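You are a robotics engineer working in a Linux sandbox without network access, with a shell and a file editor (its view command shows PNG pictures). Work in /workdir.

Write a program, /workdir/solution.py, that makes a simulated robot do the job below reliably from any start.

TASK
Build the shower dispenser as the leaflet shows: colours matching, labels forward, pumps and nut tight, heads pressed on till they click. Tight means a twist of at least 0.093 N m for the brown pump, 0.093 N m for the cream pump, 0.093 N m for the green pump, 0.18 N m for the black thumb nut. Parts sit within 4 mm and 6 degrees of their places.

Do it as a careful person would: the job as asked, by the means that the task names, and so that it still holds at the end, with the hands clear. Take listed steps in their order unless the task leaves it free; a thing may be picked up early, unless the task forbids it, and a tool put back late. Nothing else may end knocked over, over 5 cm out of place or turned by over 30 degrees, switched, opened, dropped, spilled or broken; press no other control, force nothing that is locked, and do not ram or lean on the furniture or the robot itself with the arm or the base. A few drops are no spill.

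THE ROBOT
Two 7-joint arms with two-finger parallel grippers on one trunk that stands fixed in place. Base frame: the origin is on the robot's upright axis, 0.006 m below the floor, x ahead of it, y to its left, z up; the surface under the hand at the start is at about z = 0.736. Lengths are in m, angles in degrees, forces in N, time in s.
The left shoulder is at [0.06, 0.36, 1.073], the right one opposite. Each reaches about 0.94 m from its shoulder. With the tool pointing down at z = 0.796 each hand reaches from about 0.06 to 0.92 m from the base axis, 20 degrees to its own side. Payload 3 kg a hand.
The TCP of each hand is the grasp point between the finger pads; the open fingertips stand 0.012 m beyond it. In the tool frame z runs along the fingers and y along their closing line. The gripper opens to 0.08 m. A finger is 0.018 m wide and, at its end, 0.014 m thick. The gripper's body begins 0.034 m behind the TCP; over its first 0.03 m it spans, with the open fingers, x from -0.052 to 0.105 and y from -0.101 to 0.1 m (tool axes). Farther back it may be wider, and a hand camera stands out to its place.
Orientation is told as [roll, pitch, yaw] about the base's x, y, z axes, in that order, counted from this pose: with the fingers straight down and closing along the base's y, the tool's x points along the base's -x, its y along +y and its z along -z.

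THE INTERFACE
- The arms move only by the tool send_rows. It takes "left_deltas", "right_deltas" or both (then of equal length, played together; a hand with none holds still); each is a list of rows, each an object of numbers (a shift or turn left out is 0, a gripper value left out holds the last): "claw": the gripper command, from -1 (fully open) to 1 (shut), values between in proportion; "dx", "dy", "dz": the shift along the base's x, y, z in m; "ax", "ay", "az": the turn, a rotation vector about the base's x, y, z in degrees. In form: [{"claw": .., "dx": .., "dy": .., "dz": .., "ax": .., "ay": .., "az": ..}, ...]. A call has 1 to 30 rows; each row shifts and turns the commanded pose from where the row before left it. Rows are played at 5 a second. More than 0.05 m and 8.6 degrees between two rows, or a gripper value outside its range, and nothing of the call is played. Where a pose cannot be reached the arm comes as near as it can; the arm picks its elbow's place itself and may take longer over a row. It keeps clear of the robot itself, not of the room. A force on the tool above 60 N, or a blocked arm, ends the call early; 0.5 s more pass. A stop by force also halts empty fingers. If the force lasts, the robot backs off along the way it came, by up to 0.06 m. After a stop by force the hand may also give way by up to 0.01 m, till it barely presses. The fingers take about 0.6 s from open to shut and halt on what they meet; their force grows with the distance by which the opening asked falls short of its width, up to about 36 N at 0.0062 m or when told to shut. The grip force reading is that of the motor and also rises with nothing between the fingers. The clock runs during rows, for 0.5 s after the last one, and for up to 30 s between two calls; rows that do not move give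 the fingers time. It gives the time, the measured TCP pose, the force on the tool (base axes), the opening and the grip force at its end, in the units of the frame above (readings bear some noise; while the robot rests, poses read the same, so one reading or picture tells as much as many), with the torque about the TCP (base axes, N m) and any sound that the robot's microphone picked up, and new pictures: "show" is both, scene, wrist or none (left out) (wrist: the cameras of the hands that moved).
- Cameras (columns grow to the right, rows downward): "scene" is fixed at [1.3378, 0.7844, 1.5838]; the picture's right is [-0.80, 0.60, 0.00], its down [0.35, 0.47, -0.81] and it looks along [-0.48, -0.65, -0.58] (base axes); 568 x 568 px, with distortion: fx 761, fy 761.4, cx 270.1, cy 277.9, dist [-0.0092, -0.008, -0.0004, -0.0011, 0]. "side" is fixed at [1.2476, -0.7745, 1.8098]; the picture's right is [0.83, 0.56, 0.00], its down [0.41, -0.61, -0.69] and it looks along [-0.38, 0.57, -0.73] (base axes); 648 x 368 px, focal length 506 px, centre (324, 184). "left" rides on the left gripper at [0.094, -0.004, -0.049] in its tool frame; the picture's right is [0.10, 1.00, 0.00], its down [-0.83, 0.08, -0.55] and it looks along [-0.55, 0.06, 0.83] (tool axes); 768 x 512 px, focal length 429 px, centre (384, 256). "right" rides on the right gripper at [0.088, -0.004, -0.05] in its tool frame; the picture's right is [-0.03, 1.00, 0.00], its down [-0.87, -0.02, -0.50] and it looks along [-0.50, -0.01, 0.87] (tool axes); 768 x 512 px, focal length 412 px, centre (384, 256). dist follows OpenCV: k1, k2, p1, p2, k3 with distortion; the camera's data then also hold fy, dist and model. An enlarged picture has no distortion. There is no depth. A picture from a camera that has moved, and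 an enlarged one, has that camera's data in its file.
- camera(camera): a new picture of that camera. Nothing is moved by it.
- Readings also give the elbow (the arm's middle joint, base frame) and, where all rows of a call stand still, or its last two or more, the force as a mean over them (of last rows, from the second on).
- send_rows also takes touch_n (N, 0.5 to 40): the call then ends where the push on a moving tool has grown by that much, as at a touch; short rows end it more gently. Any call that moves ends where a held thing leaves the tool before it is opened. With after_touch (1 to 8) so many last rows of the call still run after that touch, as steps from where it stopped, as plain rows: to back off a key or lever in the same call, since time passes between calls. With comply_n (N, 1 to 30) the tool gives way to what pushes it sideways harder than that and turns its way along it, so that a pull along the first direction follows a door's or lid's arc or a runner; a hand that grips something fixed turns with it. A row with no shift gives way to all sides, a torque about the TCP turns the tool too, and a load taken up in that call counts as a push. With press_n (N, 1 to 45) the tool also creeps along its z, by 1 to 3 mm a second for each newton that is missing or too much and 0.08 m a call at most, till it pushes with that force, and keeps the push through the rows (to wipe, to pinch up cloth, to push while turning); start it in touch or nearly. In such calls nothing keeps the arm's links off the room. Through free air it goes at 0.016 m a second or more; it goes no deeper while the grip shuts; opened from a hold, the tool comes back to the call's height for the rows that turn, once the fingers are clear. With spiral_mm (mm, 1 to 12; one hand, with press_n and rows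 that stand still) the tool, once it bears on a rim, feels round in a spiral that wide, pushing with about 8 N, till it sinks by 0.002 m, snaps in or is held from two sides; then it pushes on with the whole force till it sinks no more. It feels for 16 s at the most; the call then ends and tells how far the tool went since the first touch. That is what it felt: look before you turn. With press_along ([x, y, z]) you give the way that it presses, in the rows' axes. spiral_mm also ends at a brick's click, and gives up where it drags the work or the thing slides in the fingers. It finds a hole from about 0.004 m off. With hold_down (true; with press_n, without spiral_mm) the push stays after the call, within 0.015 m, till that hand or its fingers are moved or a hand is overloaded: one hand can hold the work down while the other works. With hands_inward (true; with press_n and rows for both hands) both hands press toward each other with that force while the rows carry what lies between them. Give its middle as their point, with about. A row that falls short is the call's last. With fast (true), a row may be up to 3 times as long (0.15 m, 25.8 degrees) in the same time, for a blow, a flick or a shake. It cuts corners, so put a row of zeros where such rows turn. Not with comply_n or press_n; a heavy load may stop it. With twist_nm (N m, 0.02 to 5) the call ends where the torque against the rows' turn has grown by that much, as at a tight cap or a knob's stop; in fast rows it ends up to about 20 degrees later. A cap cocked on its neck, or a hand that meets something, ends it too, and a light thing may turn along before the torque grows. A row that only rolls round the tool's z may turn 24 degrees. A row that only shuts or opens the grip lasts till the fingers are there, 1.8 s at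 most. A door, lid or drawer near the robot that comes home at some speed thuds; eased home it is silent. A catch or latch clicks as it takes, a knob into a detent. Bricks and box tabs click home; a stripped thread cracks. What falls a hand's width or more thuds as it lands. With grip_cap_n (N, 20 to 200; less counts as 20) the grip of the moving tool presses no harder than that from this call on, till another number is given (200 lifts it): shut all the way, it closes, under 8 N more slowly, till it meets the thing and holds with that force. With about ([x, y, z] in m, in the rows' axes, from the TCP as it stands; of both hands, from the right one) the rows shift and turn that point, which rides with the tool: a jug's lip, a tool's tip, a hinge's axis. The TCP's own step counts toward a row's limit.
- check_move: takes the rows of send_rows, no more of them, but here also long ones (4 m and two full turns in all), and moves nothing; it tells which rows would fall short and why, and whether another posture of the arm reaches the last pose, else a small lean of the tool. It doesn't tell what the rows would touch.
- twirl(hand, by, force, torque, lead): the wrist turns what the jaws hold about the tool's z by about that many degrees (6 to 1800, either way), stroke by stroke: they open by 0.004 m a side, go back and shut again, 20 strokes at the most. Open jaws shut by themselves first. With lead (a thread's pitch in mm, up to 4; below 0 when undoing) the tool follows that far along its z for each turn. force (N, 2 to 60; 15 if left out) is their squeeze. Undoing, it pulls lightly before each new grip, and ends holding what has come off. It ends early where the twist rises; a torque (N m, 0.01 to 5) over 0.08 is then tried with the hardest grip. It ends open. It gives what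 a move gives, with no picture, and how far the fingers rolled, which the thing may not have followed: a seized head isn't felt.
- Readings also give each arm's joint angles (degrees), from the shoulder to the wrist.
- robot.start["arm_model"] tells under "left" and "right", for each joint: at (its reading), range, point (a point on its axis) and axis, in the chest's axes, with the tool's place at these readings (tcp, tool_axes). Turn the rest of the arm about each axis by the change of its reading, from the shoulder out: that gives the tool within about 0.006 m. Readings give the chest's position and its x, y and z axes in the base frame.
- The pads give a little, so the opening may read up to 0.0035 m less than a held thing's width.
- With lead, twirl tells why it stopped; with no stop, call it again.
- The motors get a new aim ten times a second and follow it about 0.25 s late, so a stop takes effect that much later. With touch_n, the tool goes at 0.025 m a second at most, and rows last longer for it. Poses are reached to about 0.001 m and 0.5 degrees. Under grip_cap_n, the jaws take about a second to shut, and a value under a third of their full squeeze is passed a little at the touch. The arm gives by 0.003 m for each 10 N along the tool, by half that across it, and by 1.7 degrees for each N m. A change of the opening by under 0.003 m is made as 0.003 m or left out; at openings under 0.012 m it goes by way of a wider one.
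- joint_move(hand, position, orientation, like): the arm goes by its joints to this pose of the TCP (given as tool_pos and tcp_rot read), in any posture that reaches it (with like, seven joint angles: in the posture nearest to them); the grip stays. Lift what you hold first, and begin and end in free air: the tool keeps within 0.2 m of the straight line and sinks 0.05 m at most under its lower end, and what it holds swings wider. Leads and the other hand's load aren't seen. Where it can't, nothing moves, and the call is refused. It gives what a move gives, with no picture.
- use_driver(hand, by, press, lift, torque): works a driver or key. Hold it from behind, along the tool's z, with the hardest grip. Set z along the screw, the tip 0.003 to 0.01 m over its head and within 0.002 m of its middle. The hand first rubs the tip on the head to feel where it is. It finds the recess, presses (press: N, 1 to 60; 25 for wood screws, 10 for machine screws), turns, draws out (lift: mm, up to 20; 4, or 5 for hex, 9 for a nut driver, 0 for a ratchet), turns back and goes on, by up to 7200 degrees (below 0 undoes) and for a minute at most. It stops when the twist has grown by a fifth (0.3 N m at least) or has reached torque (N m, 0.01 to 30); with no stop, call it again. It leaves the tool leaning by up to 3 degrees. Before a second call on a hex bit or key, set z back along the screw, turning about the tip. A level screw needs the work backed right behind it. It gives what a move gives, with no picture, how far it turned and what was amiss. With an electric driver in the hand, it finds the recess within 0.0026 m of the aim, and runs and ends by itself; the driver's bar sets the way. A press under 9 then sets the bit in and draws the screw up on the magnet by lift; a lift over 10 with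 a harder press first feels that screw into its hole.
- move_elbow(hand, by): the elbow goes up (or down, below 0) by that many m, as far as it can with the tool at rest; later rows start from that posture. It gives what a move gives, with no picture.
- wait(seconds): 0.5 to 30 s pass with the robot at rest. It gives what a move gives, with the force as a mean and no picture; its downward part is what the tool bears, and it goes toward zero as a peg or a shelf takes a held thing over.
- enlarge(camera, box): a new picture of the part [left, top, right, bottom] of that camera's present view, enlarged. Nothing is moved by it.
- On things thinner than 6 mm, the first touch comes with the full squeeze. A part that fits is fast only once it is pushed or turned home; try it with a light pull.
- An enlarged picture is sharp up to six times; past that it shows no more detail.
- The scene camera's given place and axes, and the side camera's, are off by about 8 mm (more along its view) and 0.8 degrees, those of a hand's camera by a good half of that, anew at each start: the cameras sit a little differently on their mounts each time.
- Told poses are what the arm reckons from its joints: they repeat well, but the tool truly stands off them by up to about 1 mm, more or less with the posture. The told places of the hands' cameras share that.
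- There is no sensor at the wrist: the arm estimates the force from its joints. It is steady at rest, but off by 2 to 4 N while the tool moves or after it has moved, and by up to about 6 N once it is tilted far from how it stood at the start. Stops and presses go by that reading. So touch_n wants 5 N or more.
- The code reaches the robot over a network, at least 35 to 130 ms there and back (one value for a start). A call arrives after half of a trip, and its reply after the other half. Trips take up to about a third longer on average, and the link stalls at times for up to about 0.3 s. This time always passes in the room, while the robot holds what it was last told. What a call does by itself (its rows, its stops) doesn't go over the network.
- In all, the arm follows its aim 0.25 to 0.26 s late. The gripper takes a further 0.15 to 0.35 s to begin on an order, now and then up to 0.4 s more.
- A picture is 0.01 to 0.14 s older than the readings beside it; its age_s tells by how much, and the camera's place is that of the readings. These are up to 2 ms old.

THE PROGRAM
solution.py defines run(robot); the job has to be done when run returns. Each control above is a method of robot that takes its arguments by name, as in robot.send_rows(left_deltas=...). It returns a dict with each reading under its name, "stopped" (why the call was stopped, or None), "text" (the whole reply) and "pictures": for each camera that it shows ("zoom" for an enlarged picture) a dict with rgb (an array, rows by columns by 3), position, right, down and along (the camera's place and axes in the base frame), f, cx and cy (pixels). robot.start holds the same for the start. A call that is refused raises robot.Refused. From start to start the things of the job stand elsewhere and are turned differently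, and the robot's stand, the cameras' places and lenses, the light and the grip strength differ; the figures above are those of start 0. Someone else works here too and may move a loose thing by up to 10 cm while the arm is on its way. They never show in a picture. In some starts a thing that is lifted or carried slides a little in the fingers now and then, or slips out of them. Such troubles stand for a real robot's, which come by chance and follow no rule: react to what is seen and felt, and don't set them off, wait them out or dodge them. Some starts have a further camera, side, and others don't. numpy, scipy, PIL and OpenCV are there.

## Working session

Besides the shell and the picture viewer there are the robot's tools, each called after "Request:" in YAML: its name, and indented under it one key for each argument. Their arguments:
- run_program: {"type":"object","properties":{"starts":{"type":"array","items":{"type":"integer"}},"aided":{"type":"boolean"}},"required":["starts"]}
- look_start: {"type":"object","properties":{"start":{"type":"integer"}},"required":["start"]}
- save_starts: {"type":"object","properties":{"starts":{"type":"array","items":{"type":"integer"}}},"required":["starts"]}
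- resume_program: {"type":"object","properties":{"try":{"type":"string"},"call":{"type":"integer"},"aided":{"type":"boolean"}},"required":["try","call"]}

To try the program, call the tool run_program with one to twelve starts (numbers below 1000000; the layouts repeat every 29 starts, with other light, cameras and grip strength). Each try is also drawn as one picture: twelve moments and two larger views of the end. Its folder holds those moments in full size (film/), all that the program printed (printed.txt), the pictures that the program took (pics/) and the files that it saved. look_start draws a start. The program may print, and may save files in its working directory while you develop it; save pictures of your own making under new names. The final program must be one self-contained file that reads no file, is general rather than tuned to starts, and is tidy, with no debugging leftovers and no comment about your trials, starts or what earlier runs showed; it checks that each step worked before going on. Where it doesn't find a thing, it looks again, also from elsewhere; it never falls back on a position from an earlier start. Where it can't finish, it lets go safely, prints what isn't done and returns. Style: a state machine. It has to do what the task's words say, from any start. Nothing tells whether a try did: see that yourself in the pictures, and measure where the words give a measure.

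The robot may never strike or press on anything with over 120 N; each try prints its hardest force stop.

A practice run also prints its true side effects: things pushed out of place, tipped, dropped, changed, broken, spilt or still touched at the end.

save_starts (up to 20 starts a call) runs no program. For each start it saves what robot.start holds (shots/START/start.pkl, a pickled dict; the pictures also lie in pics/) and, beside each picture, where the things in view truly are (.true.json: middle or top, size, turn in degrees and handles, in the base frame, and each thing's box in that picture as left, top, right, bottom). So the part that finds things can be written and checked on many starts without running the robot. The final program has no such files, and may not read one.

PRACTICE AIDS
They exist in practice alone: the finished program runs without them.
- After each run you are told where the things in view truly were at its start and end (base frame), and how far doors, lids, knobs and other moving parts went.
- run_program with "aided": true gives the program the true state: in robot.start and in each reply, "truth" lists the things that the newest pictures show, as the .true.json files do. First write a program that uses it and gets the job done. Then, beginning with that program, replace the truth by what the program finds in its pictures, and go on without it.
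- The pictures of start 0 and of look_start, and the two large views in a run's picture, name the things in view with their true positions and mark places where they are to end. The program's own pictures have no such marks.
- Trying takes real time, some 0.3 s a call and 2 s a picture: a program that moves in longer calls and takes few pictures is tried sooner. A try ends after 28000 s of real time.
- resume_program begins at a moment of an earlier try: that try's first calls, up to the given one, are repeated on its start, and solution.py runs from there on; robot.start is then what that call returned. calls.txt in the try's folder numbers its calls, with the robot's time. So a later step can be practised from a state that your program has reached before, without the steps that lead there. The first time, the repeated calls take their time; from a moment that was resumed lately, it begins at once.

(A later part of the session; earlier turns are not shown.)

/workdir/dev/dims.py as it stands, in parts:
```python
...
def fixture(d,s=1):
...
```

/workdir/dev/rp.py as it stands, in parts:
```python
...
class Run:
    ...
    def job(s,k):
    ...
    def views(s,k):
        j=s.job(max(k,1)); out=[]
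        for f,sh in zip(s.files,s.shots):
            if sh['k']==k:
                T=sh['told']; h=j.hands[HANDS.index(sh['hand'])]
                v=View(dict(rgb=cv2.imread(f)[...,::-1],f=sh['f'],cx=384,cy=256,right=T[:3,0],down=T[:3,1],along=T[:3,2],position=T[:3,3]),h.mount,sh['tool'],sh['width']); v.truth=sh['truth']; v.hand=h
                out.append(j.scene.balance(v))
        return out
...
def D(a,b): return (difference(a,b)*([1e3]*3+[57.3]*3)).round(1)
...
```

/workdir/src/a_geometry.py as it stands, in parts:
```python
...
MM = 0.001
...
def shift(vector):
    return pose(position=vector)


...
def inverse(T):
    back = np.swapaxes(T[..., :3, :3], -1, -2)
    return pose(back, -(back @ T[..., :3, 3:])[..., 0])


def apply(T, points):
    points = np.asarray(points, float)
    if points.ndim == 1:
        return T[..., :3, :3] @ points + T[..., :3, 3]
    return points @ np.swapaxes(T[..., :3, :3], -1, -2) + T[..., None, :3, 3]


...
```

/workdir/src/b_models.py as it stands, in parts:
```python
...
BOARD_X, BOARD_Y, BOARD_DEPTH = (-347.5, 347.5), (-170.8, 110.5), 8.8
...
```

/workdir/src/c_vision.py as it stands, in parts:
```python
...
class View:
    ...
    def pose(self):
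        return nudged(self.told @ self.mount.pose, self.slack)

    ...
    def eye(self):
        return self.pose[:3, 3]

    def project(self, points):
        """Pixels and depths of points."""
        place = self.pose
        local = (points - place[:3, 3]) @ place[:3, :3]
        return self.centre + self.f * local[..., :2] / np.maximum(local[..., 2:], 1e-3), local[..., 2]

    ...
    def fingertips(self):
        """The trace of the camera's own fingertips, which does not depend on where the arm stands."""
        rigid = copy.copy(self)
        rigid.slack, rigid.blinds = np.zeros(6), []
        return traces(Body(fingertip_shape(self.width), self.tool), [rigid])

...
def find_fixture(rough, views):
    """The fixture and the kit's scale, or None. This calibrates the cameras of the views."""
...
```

```bash
cd /workdir/dev && cat > nt.py <<'E'
from rp import *
import c_vision
runs=['052_start2012','052_start2014','052_start2016','052_start2017','052_start2018','052_start2019','043_start43','048_start1039','036_start13','037_start23','039_start28','043_start53'][int(sys.argv[1])::2]
for name in runs:
    R=Run(name); j=R.job(1); S=j.scene
    for hi in (0,1):
        vs=R.views(0)[:8]; h=j.hands[hi]; m=h.mount.pose
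        mine=[v for v in vs if v.hand is h]; v=mine[0]
        top=int(v.project(apply(v.tool,np.array([[8.75,33,9.9],[8.75,-33,9.9]])*MM))[0][:,1].min())+int(sys.argv[2])
        told=v.told
        for v in mine: v.rgb=np.ascontiguousarray(v.rgb[:top]); v.size=np.array([768,min(top,512)]); v.__dict__.pop('smooth',None)
        for g in j.hands: g.mount.pose=np.eye(4)
        n=len(mine[0].fingertips())
        r=find_fixture(S.fixture.pose@shift(np.mean(BOARD_Y)*S.unit*Y),vs)
        tcp=apply(inverse(told@m),mine[0].tool[:3,3])
        print(name,h.name,'tips',n,r and D(S.fixture.pose,r[0].pose)[:3],'mount',D(np.eye(4),m)[:3],'err',D(m,h.mount.pose),'at tcp',((apply(h.mount.pose,tcp)-apply(m,tcp))/MM).round(1),flush=True)
E
export OPENBLAS_NUM_THREADS=1; (timeout 570 python nt.py 0 0 >/tmp/s0 2>&1 & timeout 570 python nt.py 1 0 >/tmp/s1 2>&1; wait); cat /tmp/s0 /tmp/s1
```

```text
Traceback (most recent call last):
  File "/workdir/dev/nt.py", line 1, in <module>
    from rp import *
  File "/workdir/dev/rp.py", line 4, in <module>
    from g_job import *
  File "/workdir/src/g_job.py", line 1, in <module>
    from f_plan import *
  File "/workdir/src/f_plan.py", line 1, in <module>
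    from e_arm import *
  File "/workdir/src/e_arm.py", line 1, in <module>
    from d_scene import *
  File "/workdir/src/d_scene.py", line 1, in <module>
    from c_vision import *
  File "/workdir/src/c_vision.py", line 1, in <module>
    from b_models import *
  File "/workdir/src/b_models.py", line 1, in <module>
    from a_geometry import *
  File "/workdir/src/a_geometry.py", line 10, in <module>
    from scipy import ndimage, special
  File "/workdir/dev/nt.py", line 5, in <module>
    R=Run(name); j=R.job(1); S=j.scene
      ^^^
NameError: name 'Run' is not defined. Did you mean: 'runs'?
Traceback (most recent call last):
  File "/workdir/dev/nt.py", line 1, in <module>
    from rp import *
  File "/workdir/dev/rp.py", line 4, in <module>
    from g_job import *
  File "/workdir/src/g_job.py", line 1, in <module>
    from f_plan import *
  File "/workdir/src/f_plan.py", line 1, in <module>
    from e_arm import *
  File "/workdir/src/e_arm.py", line 1, in <module>
    from d_scene import *
  File "/workdir/src/d_scene.py", line 1, in <module>
    from c_vision import *
  File "/workdir/src/c_vision.py", line 1, in <module>
    from b_models import *
  File "/workdir/src/b_models.py", line 1, in <module>
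    from a_geometry import *
  File "/workdir/src/a_geometry.py", line 10, in <module>
    from scipy import ndimage, special
  File "/workdir/dev/nt.py", line 5, in <module>
    R=Run(name); j=R.job(1); S=j.scene
      ^^^
NameError: name 'Run' is not defined. Did you mean: 'runs'?
```

```bash
cd /workdir/dev && mv nt.py notips.py; rm -f __pycache__/nt.*; export OPENBLAS_NUM_THREADS=1; (timeout 570 python notips.py 0 0 >/tmp/s0 2>&1 & timeout 570 python notips.py 1 0 >/tmp/s1 2>&1; wait); cat /tmp/s0 /tmp/s1 | tail -30
```

```text
052_start2012 left tips 0 [ 0.  0. -0.] mount [ -3.6  -0.1 -11.1] err [0.  0.5 0.3 0.  0.  0. ] at tcp [0.  0.4 0.4]
052_start2012 right tips 0 [ 0.  -0.   0.1] mount [-2.2  2.2  4.4] err [-0.1  0.4 -0.2  0.   0.  -0. ] at tcp [-0.1  0.4 -0.2]
052_start2016 left tips 0 [ 0.  -0.1 -0.7] mount [-2.   4.3  2.7] err [ 0.1 -0.5  1.2 -0.  -0.   0. ] at tcp [ 0.  -0.5  1.2]
052_start2016 right tips 0 [-0.  -0.1  0.5] mount [ 3.8  1.2 -4.7] err [-0.1  0.5 -1.1  0.  -0.  -0. ] at tcp [-0.1  0.5 -1.1]
052_start2018 left tips 0 [ 0.  -0.1 -0.9] mount [2.1 7.6 1.3] err [ 0.4 -0.3  1.6  0.  -0.   0. ] at tcp [ 0.4 -0.3  1.6]
052_start2018 right tips 1 [ 0.1 -0.1  2.2] mount [ 1.2 -3.5  3.2] err [ 0.7  8.4 -3.5  0.8 -0.1 -0. ] at tcp [ 0.6  7.3 -2.7]
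043_start43 left tips 1 [0.1 0.1 2.4] mount [ 0.1 -5.   5.2] err [ 3.5  8.7 -2.6  0.8 -0.2  0. ] at tcp [ 3.1  7.6 -1.7]
043_start43 right tips 0 [-0.2 -0.1  1.4] mount [-1.8  0.2 -1.4] err [-0.2  1.  -2.8  0.   0.  -0. ] at tcp [-0.2  0.9 -2.8]
036_start13 left tips 1 [-0.1  0.2  2. ] mount [-0.1 -7.3 -8. ] err [-0.1  5.7 -2.5  0.5  0.1  0.1] at tcp [-0.1  4.9 -2.1]
036_start13 right tips 0 [-0.   0.1 -0.4] mount [-2.   1.4  2.2] err [-0.7 -0.4  0.7 -0.   0.   0. ] at tcp [-0.6 -0.4  0.7]
039_start28 left tips 0 [-0.   0.  -0.2] mount [-5.5 -0.7  0.6] err [ 0.5 -0.1  0.4 -0.  -0.   0. ] at tcp [ 0.5 -0.1  0.4]
039_start28 right tips 1 [ 0.  -0.   0.5] mount [-1.6 -5.1 -2.2] err [ 0.   1.5 -0.6  0.1 -0.   0. ] at tcp [ 0.   1.3 -0.5]
052_start2014 left tips 0 [ 0.  -0.1 -0.3] mount [-4.3  1.5 -2.7] err [ 0.3  0.1  0.7  0.  -0.   0. ] at tcp [0.2 0.1 0.7]
052_start2014 right tips 0 [-0.  -0.1  0.3] mount [-4.   3.2 10. ] err [-0.4  0.2 -0.7  0.   0.   0. ] at tcp [-0.3  0.2 -0.7]
052_start2017 left tips 1 [0.1 0.  2. ] mount [ 0.8 -4.8 -1.6] err [-0.3  4.5 -1.5  0.3  0.   0. ] at tcp [-0.3  4.  -1.2]
052_start2017 right tips 0 [ 0.  -0.1  0.2] mount [ 1.  -1.9 -8.9] err [-0.4  0.4 -0.7  0.   0.  -0. ] at tcp [-0.3  0.3 -0.6]
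052_start2019 left tips 0 [-0.1  0.2 -0.5] mount [-1.9 -0.3 -5.2] err [ 0.2 -0.6 -0.2  0.  -0.  -0. ] at tcp [ 0.2 -0.7 -0.2]
052_start2019 right tips 0 [-0.   0.  -0.1] mount [ 3.4  1.5 -6.6] err [-0.4 -0.3  0.1 -0.   0.   0. ] at tcp [-0.4 -0.3  0.1]
048_start1039 left tips 1 [0.1 0.2 1.5] mount [ 5.8 -2.   3.9] err [ 0.1  4.3 -1.4  0.4  0.   0.1] at tcp [ 0.   3.8 -1.1]
048_start1039 right tips 1 [-0. -0.  0.] mount [ 1.4 -5.1 -2.9] err [-0.5  0.7  0.2  0.1  0.  -0. ] at tcp [-0.4  0.6  0.2]
037_start23 left tips 0 [-0.  -0.   0.1] mount [  0.7   1.9 -17.6] err [ 0.   0.5  0.   0.   0.  -0. ] at tcp [0.  0.5 0. ]
037_start23 right tips 0 [-0.   0.  -0.1] mount [-5.4  3.4 -5.3] err [-0.2  0.1  0.3  0.   0.   0. ] at tcp [-0.2  0.1  0.4]
043_start53 left tips 0 [ 0.  -0.1 -0.3] mount [-0.6 -4.1 -9.6] err [ 0.1 -0.1  0.8  0.  -0.  -0. ] at tcp [ 0.1 -0.1  0.8]
043_start53 right tips 1 [ 0.  -0.1  0.2] mount [-3.5 -1.5  5.1] err [ 0.7 -0.1 -0.7 -0.  -0.  -0. ] at tcp [ 0.6 -0.1 -0.7]
```

```bash
cd /workdir; ls; ls src tools dev; wc -l src/*; cat tools/build.py
```

```text
LIMIT
cache
dev
final_v2.py
pics
runs
shots
solution.py
src
src_old
start0
tools
v
dev:
__pycache__
dims.py
dj.py
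ex.py
exp.py
fb.py
fb2.py
hard.py
harness.py
hist.py
kin0.py
lb0.py
lb1.py
lb2.py
lb3.py
lb4.py
lb5.py
mc.py
mv.py
notips.py
pp.py
rp.py
sc.py
sv.py
t1.py
t10.py
t11.py
t12.py
t13.py
t14.py
t15.py
t16.py
t17.py
t18.py
t19.py
t2.py
t20.py
t21.py
t3.py
t30.py
t31.py
t32.py
t33.py
t34.py
t35.py
t36.py
t37.py
t38.py
t39.py
t4.py
t40.py
t41.py
t42.py
t43.py
t44.py
t45.py
t46.py
t47.py
t48.py
t49.py
t5.py
t50.py
t51.py
t52.py
t53.py
t54.py
t55.py
t56.py
t57.py
t58.py
t59.py
t6.py
t60.py
t7.py
t70.py
t71.py
t72.py
t73.py
t74.py
t75.py
t8.py
t80.py
t81.py
t82.py
t83.py
t84.py
t85.py
t86.py
t87.py
t88.py
t89.py
t9.py
t90.py
t91.py
t92.py
t93.py
t94.py
t95.py
t96.py
t97.py
t98.py
top.py
un.py

src:
__pycache__
a_geometry.py
b_models.py
c_vision.py
d_scene.py
e_arm.py
f_plan.py
g_job.py

tools:
build.py
chk.py
common.py
e1.py
e10.py
e11.py
e2.py
e3.py
e4.py
e5.py
e6.py
e7.py
e8.py
e9.py
ed.py
lg.py
par.sh
pat.py
sheet.py
tab.py
      0 src/__pycache__
    277 src/a_geometry.py
    130 src/b_models.py
    413 src/c_vision.py
    405 src/d_scene.py
    465 src/e_arm.py
    575 src/f_plan.py
    554 src/g_job.py
   2819 total
import glob,sys,re
parts=[re.sub(r'\Afrom \w+ import \*\n','',open(f).read()).strip('\n') for f in sorted(glob.glob('/workdir/src/[a-z]_*.py'))]
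s='\n\n\n'.join(parts)+'\n'
if 'dev' in sys.argv: s+='\n\n'+open('/workdir/dev/dj.py').read()
open('/workdir/solution.py','w').write(s); print(len(s.splitlines()),'lines')wc: src/__pycache__: Is a directory
```

```bash
cd /workdir; cat src/c_vision.py
```

```text
from b_models import *
# ---------------------------------------------------------------- pictures

class Mount:
    """What is known of one camera: the correction of its told place, and how it shows the board and the table."""

    def __init__(self):
        self.pose, self.board, self.wood = np.eye(4), np.log([110, 125, 110]), np.array([0.4, 0.24, -0.2])


class View:
    """A picture with its camera."""

    def __init__(self, picture, mount=None, tool=None, width=None):
        self.rgb, self.f = np.ascontiguousarray(picture["rgb"]), picture["f"]
        self.centre = np.array([picture["cx"], picture["cy"]]) - 0.5
        self.size = np.array(self.rgb.shape[1::-1])
        axes = np.array([picture["right"], picture["down"], picture["along"]]).T
        self.told = pose(Rotation.from_matrix(axes).as_matrix(), picture["position"])
        self.mount, self.slack, self.tool, self.width = mount or Mount(), np.zeros(6), tool, width
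        self.blinds = [] if tool is None else [Body(gripper_shape(width), tool)]

    @cached_property
    def smooth(self):
        return cv2.GaussianBlur(self.rgb.astype(np.float32), (0, 0), 0.8)

    @property
    def pose(self):
        return nudged(self.told @ self.mount.pose, self.slack)

    @property
    def eye(self):
        return self.pose[:3, 3]

    def project(self, points):
        """Pixels and depths of points."""
        place = self.pose
        local = (points - place[:3, 3]) @ place[:3, :3]
        return self.centre + self.f * local[..., :2] / np.maximum(local[..., 2:], 1e-3), local[..., 2]

    def within(self, pixels, border=4):
        return ((pixels > border) & (pixels < self.size - 1 - border)).all(-1)

    def sees(self, points, bodies=(), swell=1 * MM):
        seen, eye = self.within(self.project(points)[0]), self.eye
        for body, margin in [(b, 3 * MM) for b in self.blinds] + [(b, swell) for b in bodies]:
            seen[seen] = ~body.hides(points[seen], eye, margin)
        return seen

    def colours(self, points):
        return sample(self.smooth, self.project(points)[0])

    def balance(self, board, wood):
        """Takes the colours at these points of the board and of the table as the measure of all others."""
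        if len(board) > 20:
            self.mount.board = np.median(np.log(self.colours(board) + 8), axis=0)
        self.board = self.mount.board
        if len(board) > 20 and len(wood) > 20:
            self.mount.wood = np.median(self.hues(wood), axis=1)
        self.wood = self.mount.wood

    def hues(self, points):
        """Light, redness and blueness at these points, as logarithms against the board's."""
        red, green, blue = np.moveaxis(np.log(self.colours(points) + 8) - self.board, -1, 0)
        return (red + green + blue) / 3, red - green, blue - green

    def shows(self, colour, points):
        """How likely it is that this colour is what shows at each point."""
        (light, red, blue), (wood_light, wood_red, wood_blue) = self.hues(points), self.wood
        margins = {"green": (-0.08 - red - blue, 0.05 - red, 0.02 - blue),
                   "brown": (red - max(0.2, wood_red - 0.03), (wood_light - 0.15 - light) / 3),
                   "cream": ((light - 0.1) / 3, 0.55 * (wood_red - wood_blue) + 0.04 - red + blue, red + blue - 0.03),
                   "black": ((-0.12 - light) / 3, red + blue - 0.08, blue + 0.05),
                   "steel": (red + blue - 0.07, blue + 0.04, red - 0.02),
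                   "blue": (blue - 0.08, 0.04 - red)}[colour]
        return special.expit(np.array(margins) / 0.02).prod(0)

    def fingertips(self):
        """The trace of the camera's own fingertips, which does not depend on where the arm stands."""
        rigid = copy.copy(self)
        rigid.slack, rigid.blinds = np.zeros(6), []
        return traces(Body(fingertip_shape(self.width), self.tool), [rigid])

    @cached_property
    def edge_distances(self):
        """For eight directions, the distance from each pixel to an edge that runs that way, in quarter pixels."""
        roots = 2 * np.sqrt(cv2.GaussianBlur(self.smooth, (0, 0), 0.7) + 15)
        grey = unit(roots)
        slopes = [cv2.Sobel(roots, -1, *order, scale=0.25) for order in ((1, 0), (0, 1))]
        gx, gy = (2.4 * g - 1.4 * grey * (g * grey).sum(-1, keepdims=True) for g in slopes)
        double = ((gx + 1j * gy) ** 2).mean(-1)
        slope = 100 * np.sqrt(double)
        edges = cv2.Canny(slope.real.astype(np.int16), slope.imag.astype(np.int16), 35, 75, L2gradient=True) > 0
        way = np.angle(-double, deg=True) / 2
        maps = [cv2.distanceTransform(np.uint8(~edges | (np.abs(wrap(way - 22.5 * k, 180)) > 24)), cv2.DIST_L2, 3)
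                for k in range(8)]
        return np.uint8(np.minimum(maps, 63) * 4)

    def edges(self, pixels, normals, reach):
        """Offsets along the normals to the likeliest edge within reach pixels, and how clear each is (0 to 1)."""
        steps = np.arange(-np.ceil(reach) - 2, np.ceil(reach) + 2.5)
        aside = np.array([-1.5, 0, 1.5])[:, None, None, None] * (normals[:, ::-1] * [1, -1])[:, None]
        strips = sample(self.smooth, pixels[:, None] + steps[:, None] * normals[:, None] + aside)
        middle = strips.mean(0)
        across = contrast(middle[:, 2:], middle[:, :-2])
        sideways = contrast(strips[0], strips[2])[:, 2:-2] / 1.5
        before, here, after = across[:, :-2], across[:, 1:-1], across[:, 2:]
        strength = here / np.sqrt(middle[:, 2:-2].mean(-1) + 15)
        clear = ((here >= before) & (here > after) & (here > 1.7 * sideways)) * strength ** 2 / (strength ** 2 + 0.4)
        best = (clear * (1 + 0.1 * np.log1p(strength)) * np.exp(-(steps[2:-2] / reach) ** 2)).argmax(1)
        a, b, c, clear = (values[np.arange(len(best)), best] for values in (before, here, after, clear))
        return steps[best + 2] + np.clip(0.5 * (a - c) / np.minimum(a - 2 * b + c, -1e-6), -0.5, 0.5), clear


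def sample(image, pixels):
    flat = np.clip(pixels, -9999, 9999).reshape(-1, 2).astype(np.float32)
    padded = np.vstack([flat, np.zeros((256 - len(flat) % 256, 2), np.float32)]).reshape(-1, 256, 2)
    values = cv2.remap(image, padded, None, cv2.INTER_LINEAR, borderMode=cv2.BORDER_REPLICATE)
    return values.reshape((-1,) + image.shape[2:])[:len(flat)].reshape(pixels.shape[:-1] + image.shape[2:])


def contrast(a, b):
    """How much two colours differ; a change of hue counts for more than a change of light."""
    change, grey = a - b, a + b + 1
    light = np.einsum("...k,...k", change, grey) ** 2 / np.einsum("...k,...k", grey, grey)
    return np.sqrt(np.maximum(light + 6 * (np.einsum("...k,...k", change, change) - light), 0) / 3)


class Trace:
    """The edges of a body that a view should show."""

    def __init__(self, body, view, others=(), most=400):
        self.body, self.view = body, view
        shape, eye = body.shape, apply(inverse(body.pose), view.eye)
        index = np.flatnonzero(shape.outline(eye))
        index = index[view.within(view.project(apply(body.pose, shape.points[index]))[0])]
        stride = len(index) // most + 1
        index = index[::stride]
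        index = index[~shape.hides(shape.points[index], eye)]
        self.index = index[view.sees(apply(body.pose, shape.points[index]), [b for b in others if b is not body])]
        sight = unit(eye - shape.points[self.index])
        self.lengths = shape.lengths[self.index] * norm(np.cross(shape.tangents[self.index], sight))

    def match(self, reach, growth=1.0):
        """Seeks each edge within reach metres of where it should be."""
        body, view = self.body, self.view
        self.points = apply(body.pose, body.shape.points[self.index] * growth)
        self.pixels, depths = view.project(self.points)
        ahead = view.project(self.points + 1e-4 * body.shape.tangents[self.index] @ body.pose[:3, :3].T)[0]
        self.normals = unit(ahead - self.pixels)[:, ::-1] * [1, -1]
        self.reach = float(np.clip(reach * view.f / np.median(depths), 1.5, 40))
        self.offsets, self.clear = view.edges(self.pixels, self.normals, self.reach)
        spread = 0.35 * self.reach
        self.weights = self.lengths * self.clear / (1 + (self.offsets / spread) ** 2) / (spread + 0.5) ** 2
        slant = ((self.pixels - view.centre) * self.normals).sum(1) / view.f
        self.slopes = np.c_[self.normals, -slant] * (view.f / depths[:, None]) @ view.pose[:3, :3].T
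        return self

    def rates(self, origin):
        """Pixels of offset for each unit of a shift, and of a turn about origin."""
        return np.c_[self.slopes, np.cross(self.points - origin, self.slopes)]

    @property
    def hits(self):
        return self.clear * np.exp(-(self.offsets / (0.75 * self.reach)) ** 2)


def traces(body, views, others=(), most=400):
    return [trace for trace in (Trace(body, view, others, most) for view in views) if len(trace.index) > 5]


def agreement(body, views, others=(), reach=1.5 * MM):
    """The share of the body's edges that the views confirm."""
    matched = [trace.match(reach) for trace in traces(body, views, others)]
    return sum(t.hits @ t.lengths for t in matched) / (sum(t.lengths.sum() for t in matched) + 5)


def likeness(shape, poses, moves, views, others=(), blur=3 * MM):
    """A quick guess of agreement() for each of many poses near one place, after each of these moves."""
    centre = apply(poses, shape.middle).mean(0)
    falloff = np.arange(256, dtype=np.float32) / 4
    hits, total = np.zeros((len(poses), len(moves))), np.full(len(poses), 1e-6)
    for view in views:
        middle, depth = view.project(centre)
        if depth < 0.03 or not view.within(middle, -shape.radius * view.f / depth):
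            continue
        eyes = apply(inverse(poses), view.eye)
        weights = shape.outline(eyes) * shape.lengths * np.sqrt(1.001 - (unit(eyes) @ shape.tangents.T) ** 2)
        sums, count = weights.sum(1), 64
        marks = (np.cumsum(sums) - sums)[:, None] + sums[:, None] * (np.arange(count) + 0.5) / count
        index = np.searchsorted(np.cumsum(weights), marks) % weights.shape[1]
        points = apply(poses, shape.points[index])
        pixels = view.project(points)[0]
        ahead = view.project(apply(poses, (shape.points + 1e-4 * shape.tangents)[index]))[0]
        way = np.round(heading(ahead - pixels) / 22.5).astype(np.int32) % 8
        seen = view.sees(points.reshape(-1, 3), others).reshape(index.shape).astype(np.float32)
        spots = pixels.round().astype(np.int32) @ np.int32([1, view.size[0]]) + way * np.int32(view.size.prod())
        steps = (view.project(centre + moves)[0] - middle).round().astype(np.int32) @ np.int32([1, view.size[0]])
        near = np.exp(-(falloff * np.float32(depth / (blur * view.f))) ** 2)
        for some in np.array_split(range(len(poses)), hits.size // 5000 + 1):
            found = near[view.edge_distances.take(spots[some, :, None] + steps, mode="clip")]
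            hits[some] += (seen[some, None] @ found)[:, 0]
        total += seen.sum(1)
    return hits / (0.7 * total + 0.3 * total.max() + 5)[:, None]


def likeliest(shape, poses, moves, *sight):
    scores = likeness(shape, poses, moves, *sight) - norm(moves)
    which, move = np.unravel_index(scores.argmax(), scores.shape)
    return shift(moves[move]) @ poses[which]


# How far a body may be off its supposed pose, along and about three axes.
FREE = (0.01, 0.01, 0.01, 0.3, 0.3, 0.3)
LEVEL = (0.01, 0.01, 1e-6, 1e-6, 1e-6, 0.3)
NUDGED = (0.003, 0.003, 1e-6, 1e-6, 1e-6, 0.05)
SHIFTED = (0.003, 0.003, 0.0003, 1e-6, 1e-6, 1e-6)
PINCHED = np.array([0.002, 0.001, 0.002, 0.02, 0.005, 0.05])


def fit(body, views, reaches, others=(), freedom=FREE, axes=np.eye(3), stretch=False, riders=()):
    """Moves a body, with the riders on it, till its edges lie on those of the views.

    reaches: how far edges are sought (mm), round by round. With stretch the body may also seem larger or
    smaller than its shape; gives that factor.
    """
    first, growth = body.pose, 1.0
    both = np.kron(np.eye(2), axes)
    prior = np.eye(7) * (400 if stretch else 1e14)
    prior[:6, :6] = both @ np.diag(np.array(freedom) ** -2.0) @ both.T
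    for reach in reaches:
        shown = [trace for member in (body, *riders) for trace in traces(member, views, others)]
        for _ in range(2):
            normal, pull, origin = prior.copy(), prior[:, :6] @ difference(body.pose, first), body.pose[:3, 3]
            for trace in shown:
                trace.match(reach * MM, growth)
                rates = np.c_[trace.rates(origin), (trace.slopes * (trace.points - origin)).sum(1)]
                normal += rates.T @ (rates * trace.weights[:, None])
                pull += rates.T @ (trace.weights * trace.offsets)
            step = np.linalg.solve(normal, pull)
            growth += step[6]
            body.move(step, riders)
    return growth


# ---------------------------------------------------------------- the fixture

TABLE_HEIGHT = 0.736
SLACK = np.array([0.5 * MM] * 3 + [0.001] * 3)


def find_board(views):
    """A rough pose of the work board: the large oblong that is darker than the wood round it, and about as green
    as that or greener, depending on the light."""
    cell, greenness = 0.008, np.array([0.07, 0, -0.07, -0.15])
    xs, ys = np.arange(0.1, 1.3, cell), np.arange(-1.0, 1.0, cell)
    floor = np.stack(np.meshgrid(xs, ys, [TABLE_HEIGHT], indexing="ij"), -1)
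    votes = counts = np.zeros(floor.shape[:2] + greenness.shape)
    for view in views:
        pixels = view.project(floor)[0]
        seen = view.within(pixels)
        colour = np.log(sample(cv2.blur(view.smooth, (5, 5)), pixels) + 4)
        green, light = colour[..., 1] - colour[..., 0], colour[..., 0]
        if seen.sum() > 500:
            wood = seen & (light >= np.percentile(light[seen], 60))
            green, light = green - np.median(green[wood]), light - np.median(light[wood])
            votes = votes + seen * np.where((green > greenness) & (light < -0.25) & (light > -1.4), 1, -1)
            counts = counts + seen
    votes = np.float32(votes / np.maximum(counts, 1))
    patch = np.stack(np.meshgrid(*[np.arange(-55, 56) * cell] * 2, [0], indexing="ij"), -1)[:, :, 0]
    half = np.array([np.ptp(BOARD_X), np.ptp(BOARD_Y)]) * MM / 2
    best = (-np.inf, None)
    for yaw in range(0, 180, 2):
        outside = (np.abs(patch @ turn(Z, yaw)[:3, :2]) - half).max(-1)
        mask = (outside < 0) * 1.0 - ((outside > 0.01) & (outside < 0.06))
        score = cv2.filter2D(votes, -1, np.float32(mask / np.abs(mask).sum()), borderType=cv2.BORDER_CONSTANT)
        score = (score + 1.5 * np.minimum(greenness, 0)).max(-1)
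        if score.max() > best[0]:
            best = (score.max(), shift(floor.reshape(-1, 3)[score.argmax()]) @ turn(Z, yaw))
    return best[1] if best[0] > 0.2 else None


def calibrate(fixture, views, tips, reaches, others=()):
    """Fits the places of the cameras and, given fingertips to go by, the fixture's pose and size. Gives its growth."""
    mounts = list({id(view.mount): view.mount for view in views}.values())
    growth = 1.0
    for reach in reaches:
        shown = traces(fixture, views, others, 900)
        slack = SLACK if reach < 4 else SLACK / 100
        spreads = np.concatenate([[0.02, 0.02, 0.02, 1e-7, 1e-7, 0.1, 0.05] if tips else [1e-7] * 7]
                                 + [[0.004] * 3 + [0.01] * 3] * len(mounts) + [slack] * len(shown))
        for _ in range(2):
            normal = np.diag(spreads ** -2.0)
            pull = -normal @ np.concatenate([np.zeros(7)] + [difference(np.eye(4), m.pose) for m in mounts]
                                            + [trace.view.slack for trace in shown])
            for k, trace in enumerate(shown):
                trace.match(reach * MM, growth)
                camera, origin = trace.view.pose, fixture.pose[:3, 3]
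                own = -trace.rates(camera[:3, 3])
                rates = np.c_[trace.rates(origin), (trace.slopes * (trace.points - origin)).sum(1),
                              own @ np.kron(np.eye(2), camera[:3, :3]), own]
                at = np.r_[0:7, 7 + 6 * mounts.index(trace.view.mount) + np.arange(6),
                           7 + 6 * (len(mounts) + k) + np.arange(6)]
                normal[np.ix_(at, at)] += rates.T @ (rates * trace.weights[:, None])
                pull[at] += rates.T @ (trace.weights * trace.offsets)
            for trace in tips:
                camera = trace.match(MM).view.pose
                rates = -trace.rates(camera[:3, 3]) @ np.kron(np.eye(2), camera[:3, :3])
                at = 7 + 6 * mounts.index(trace.view.mount) + np.arange(6)
                normal[np.ix_(at, at)] += rates.T @ (rates * trace.weights[:, None])
                pull[at] += rates.T @ (trace.weights * trace.offsets)
            step = np.linalg.solve(normal, pull)
            fixture.pose, growth = nudged(fixture.pose, step), growth * (1 + step[6])
            steps = step[7:].reshape(-1, 6)
            for mount, move in zip(mounts, steps):
                mount.pose = mount.pose @ nudged(np.eye(4), move)
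            for trace, move in zip(shown, steps[len(mounts):]):
                trace.view.slack = trace.view.slack + move
    return growth


def seat_camera(tips):
    """Shifts a hand's camera till it sees its own fingertips, and their dark pads, where they are."""
    body, mount = tips[0].body, tips[0].view.mount
    mount.pose = np.eye(4)
    depths, moves = box([0], [0], np.arange(-24, 25) * MM), box(*[np.arange(-14, 14, 0.5) * MM] * 2, [0])
    offsets = depths[:, None] + moves
    score = -(norm(offsets) / 0.045) ** 2 * len(tips)
    for view, place in ((trace.view, trace.body.pose) for trace in tips):
        axes, spots = view.pose[:3, :3].T, apply(place, pad_spots(view.width))
        pad, *round_it = np.log(view.colours(spots[:, :, None, None] + offsets @ axes).mean(-1) + 8)
        score += 0.5 * np.clip((round_it - pad).min(1) / 0.4, 0, 1).mean(0)
        score += likeness(body.shape, shift(depths @ axes) @ place, moves @ axes, [view], blur=0.6 * MM)
    mount.pose = shift(-offsets.reshape(-1, 3)[score.argmax()])


def find_fixture(rough, views):
    """The fixture and the kit's scale, or None. This calibrates the cameras of the views."""
    tips = [trace for view in views for trace in view.fingertips()]
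    for least, scale in itertools.product((0.68, 0.55), (1.0, 1.06, 0.95)):
        for view in views:
            view.slack = np.zeros(6)
        for mount in {trace.view.mount for trace in tips}:
            seat_camera([trace for trace in tips if trace.view.mount is mount])
        board = Body(board_shape(scale), rough @ shift([0, -np.mean(BOARD_Y) * MM, 0]))
        for reaches in ((35, 25, 18), (15, 12, 8, 5)):
            scale *= calibrate(board, views, tips, reaches)
            board.shape = board_shape(scale)
        shape = fixture_shape(scale)
        ways = [Body(shape, about(board.middle, turn(Z, yaw)) @ board.pose) for yaw in (0, 180)]
        fixture = max(ways, key=lambda body: agreement(body, views, reach=5 * MM))
        for reaches in ((8, 6, 4), (3, 2, 1.2)):
            scale *= calibrate(fixture, views, tips, reaches)
            fixture.shape = fixture_shape(scale)
        if agreement(fixture, views) > least:
            return fixture, scale
    return None


# ---------------------------------------------------------------- the things round the board

def edge_support(starts, ends, views):
    """How well the views show a straight edge between each of these pairs of points."""
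    points = np.linspace(*np.broadcast_arrays(starts, ends), 24)
    hits = total = 0
    for view in views:
        pixels = view.project(points)[0]
        seen = view.within(pixels)
        way = np.round(heading(pixels[-1] - pixels[0]) / 22.5).astype(int) % 8
        column, row = np.moveaxis(np.clip(pixels.round(), 0, view.size - 1).astype(int), -1, 0)
        hits = hits + (seen * np.exp(-(view.edge_distances[way, row, column] / 8) ** 2)).sum(0)
        total = total + seen.sum(0)
    return hits / (total + 20)


def find_leaflet(table, views):
    """The leaflet on its stand behind the board, or None. table is the fixture's frame, lowered to the table's top."""
    feet = table @ shift(box([0], np.arange(0.125, 0.3, 0.002), [0]))[:, None] @ turn(Z, np.arange(-15, 15, 0.5))
    support = edge_support(apply(feet, -0.17 * X), apply(feet, 0.17 * X), views)
    foot = feet[np.unravel_index(support.argmax(), support.shape)]
    middles, _, scales = box(np.arange(-0.2, 0.2, 0.002), [0], np.arange(0.85, 1.3, 0.006)).T
    places = foot @ shift(np.outer(middles, X) - np.outer(scales, (LEAFLET_SIDE[0][0] + 1) * MM * Y))
    face = [(side * LEAFLET_HALF, *LEAFLET_SIDE[k]) for side, k in ((-1, 0), (-1, 1), (1, 1), (1, 0))]
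    corners = apply(places, np.multiply.outer(scales * MM, face))
    support = np.cbrt((edge_support(corners[:, :-1], corners[:, 1:], views) + 0.03).prod(1))
    best = (support * scales).argmax()
    leaflet = Body(leaflet_shape(scales[best]), places[best])
    leaflet.shape = leaflet_shape(scales[best] * fit(leaflet, views, (4, 3), freedom=LEVEL, stretch=True))
    return leaflet if support[best] > 0.25 else None


def find_basket(table, views):
    """The basket, by its rim round the blue cloth in it."""
    cells = box(np.arange(-0.9, 0.9, 0.01), np.arange(-0.4, 0.4, 0.01), [0.04])
    blue = np.zeros(len(cells))
    for view in (view for view in views if view.tool is not None):
        blue += view.sees(apply(table, cells)) * (view.shows("blue", apply(table, cells)) - 0.5)
    if (blue > 0).sum() < 30:
        return None
    cloth = np.median(cells[blue > 0], axis=0) * [1, 1, 0]
    offsets, heights, best = np.arange(0.08, 0.2, 0.0015), np.arange(0.072, 0.105, 0.002), (0, None)
    for yaw in np.arange(-10, 11):
        place = table @ shift(cloth) @ turn(Z, yaw)
        sides, middles = place @ turn(Z, [0, 90, 180, 270]), box(offsets, [0], heights)
        support = edge_support(apply(sides, middles - 0.08 * Y), apply(sides, middles + 0.08 * Y), views)
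        likely = np.abs(offsets - np.array([0.12, 0.155, 0.12, 0.155])[:, None]) < 0.04
        support = (support.reshape(4, len(offsets), -1) + 0.3 * offsets[:, None]) * likely[..., None]
        score = support.max(1).sum(0)
        if score.max() > best[0]:
            east, north, west, south = offsets[support[..., score.argmax()].argmax(1)] + 2 * MM
            shape = basket_shape((east + west) / 2 / MM, (north + south) / 2 / MM, heights[score.argmax()] / MM + 1)
            best = (score.max(), Body(shape, place @ shift([(east - west) / 2, (north - south) / 2, 0])))
    return best[1]
```

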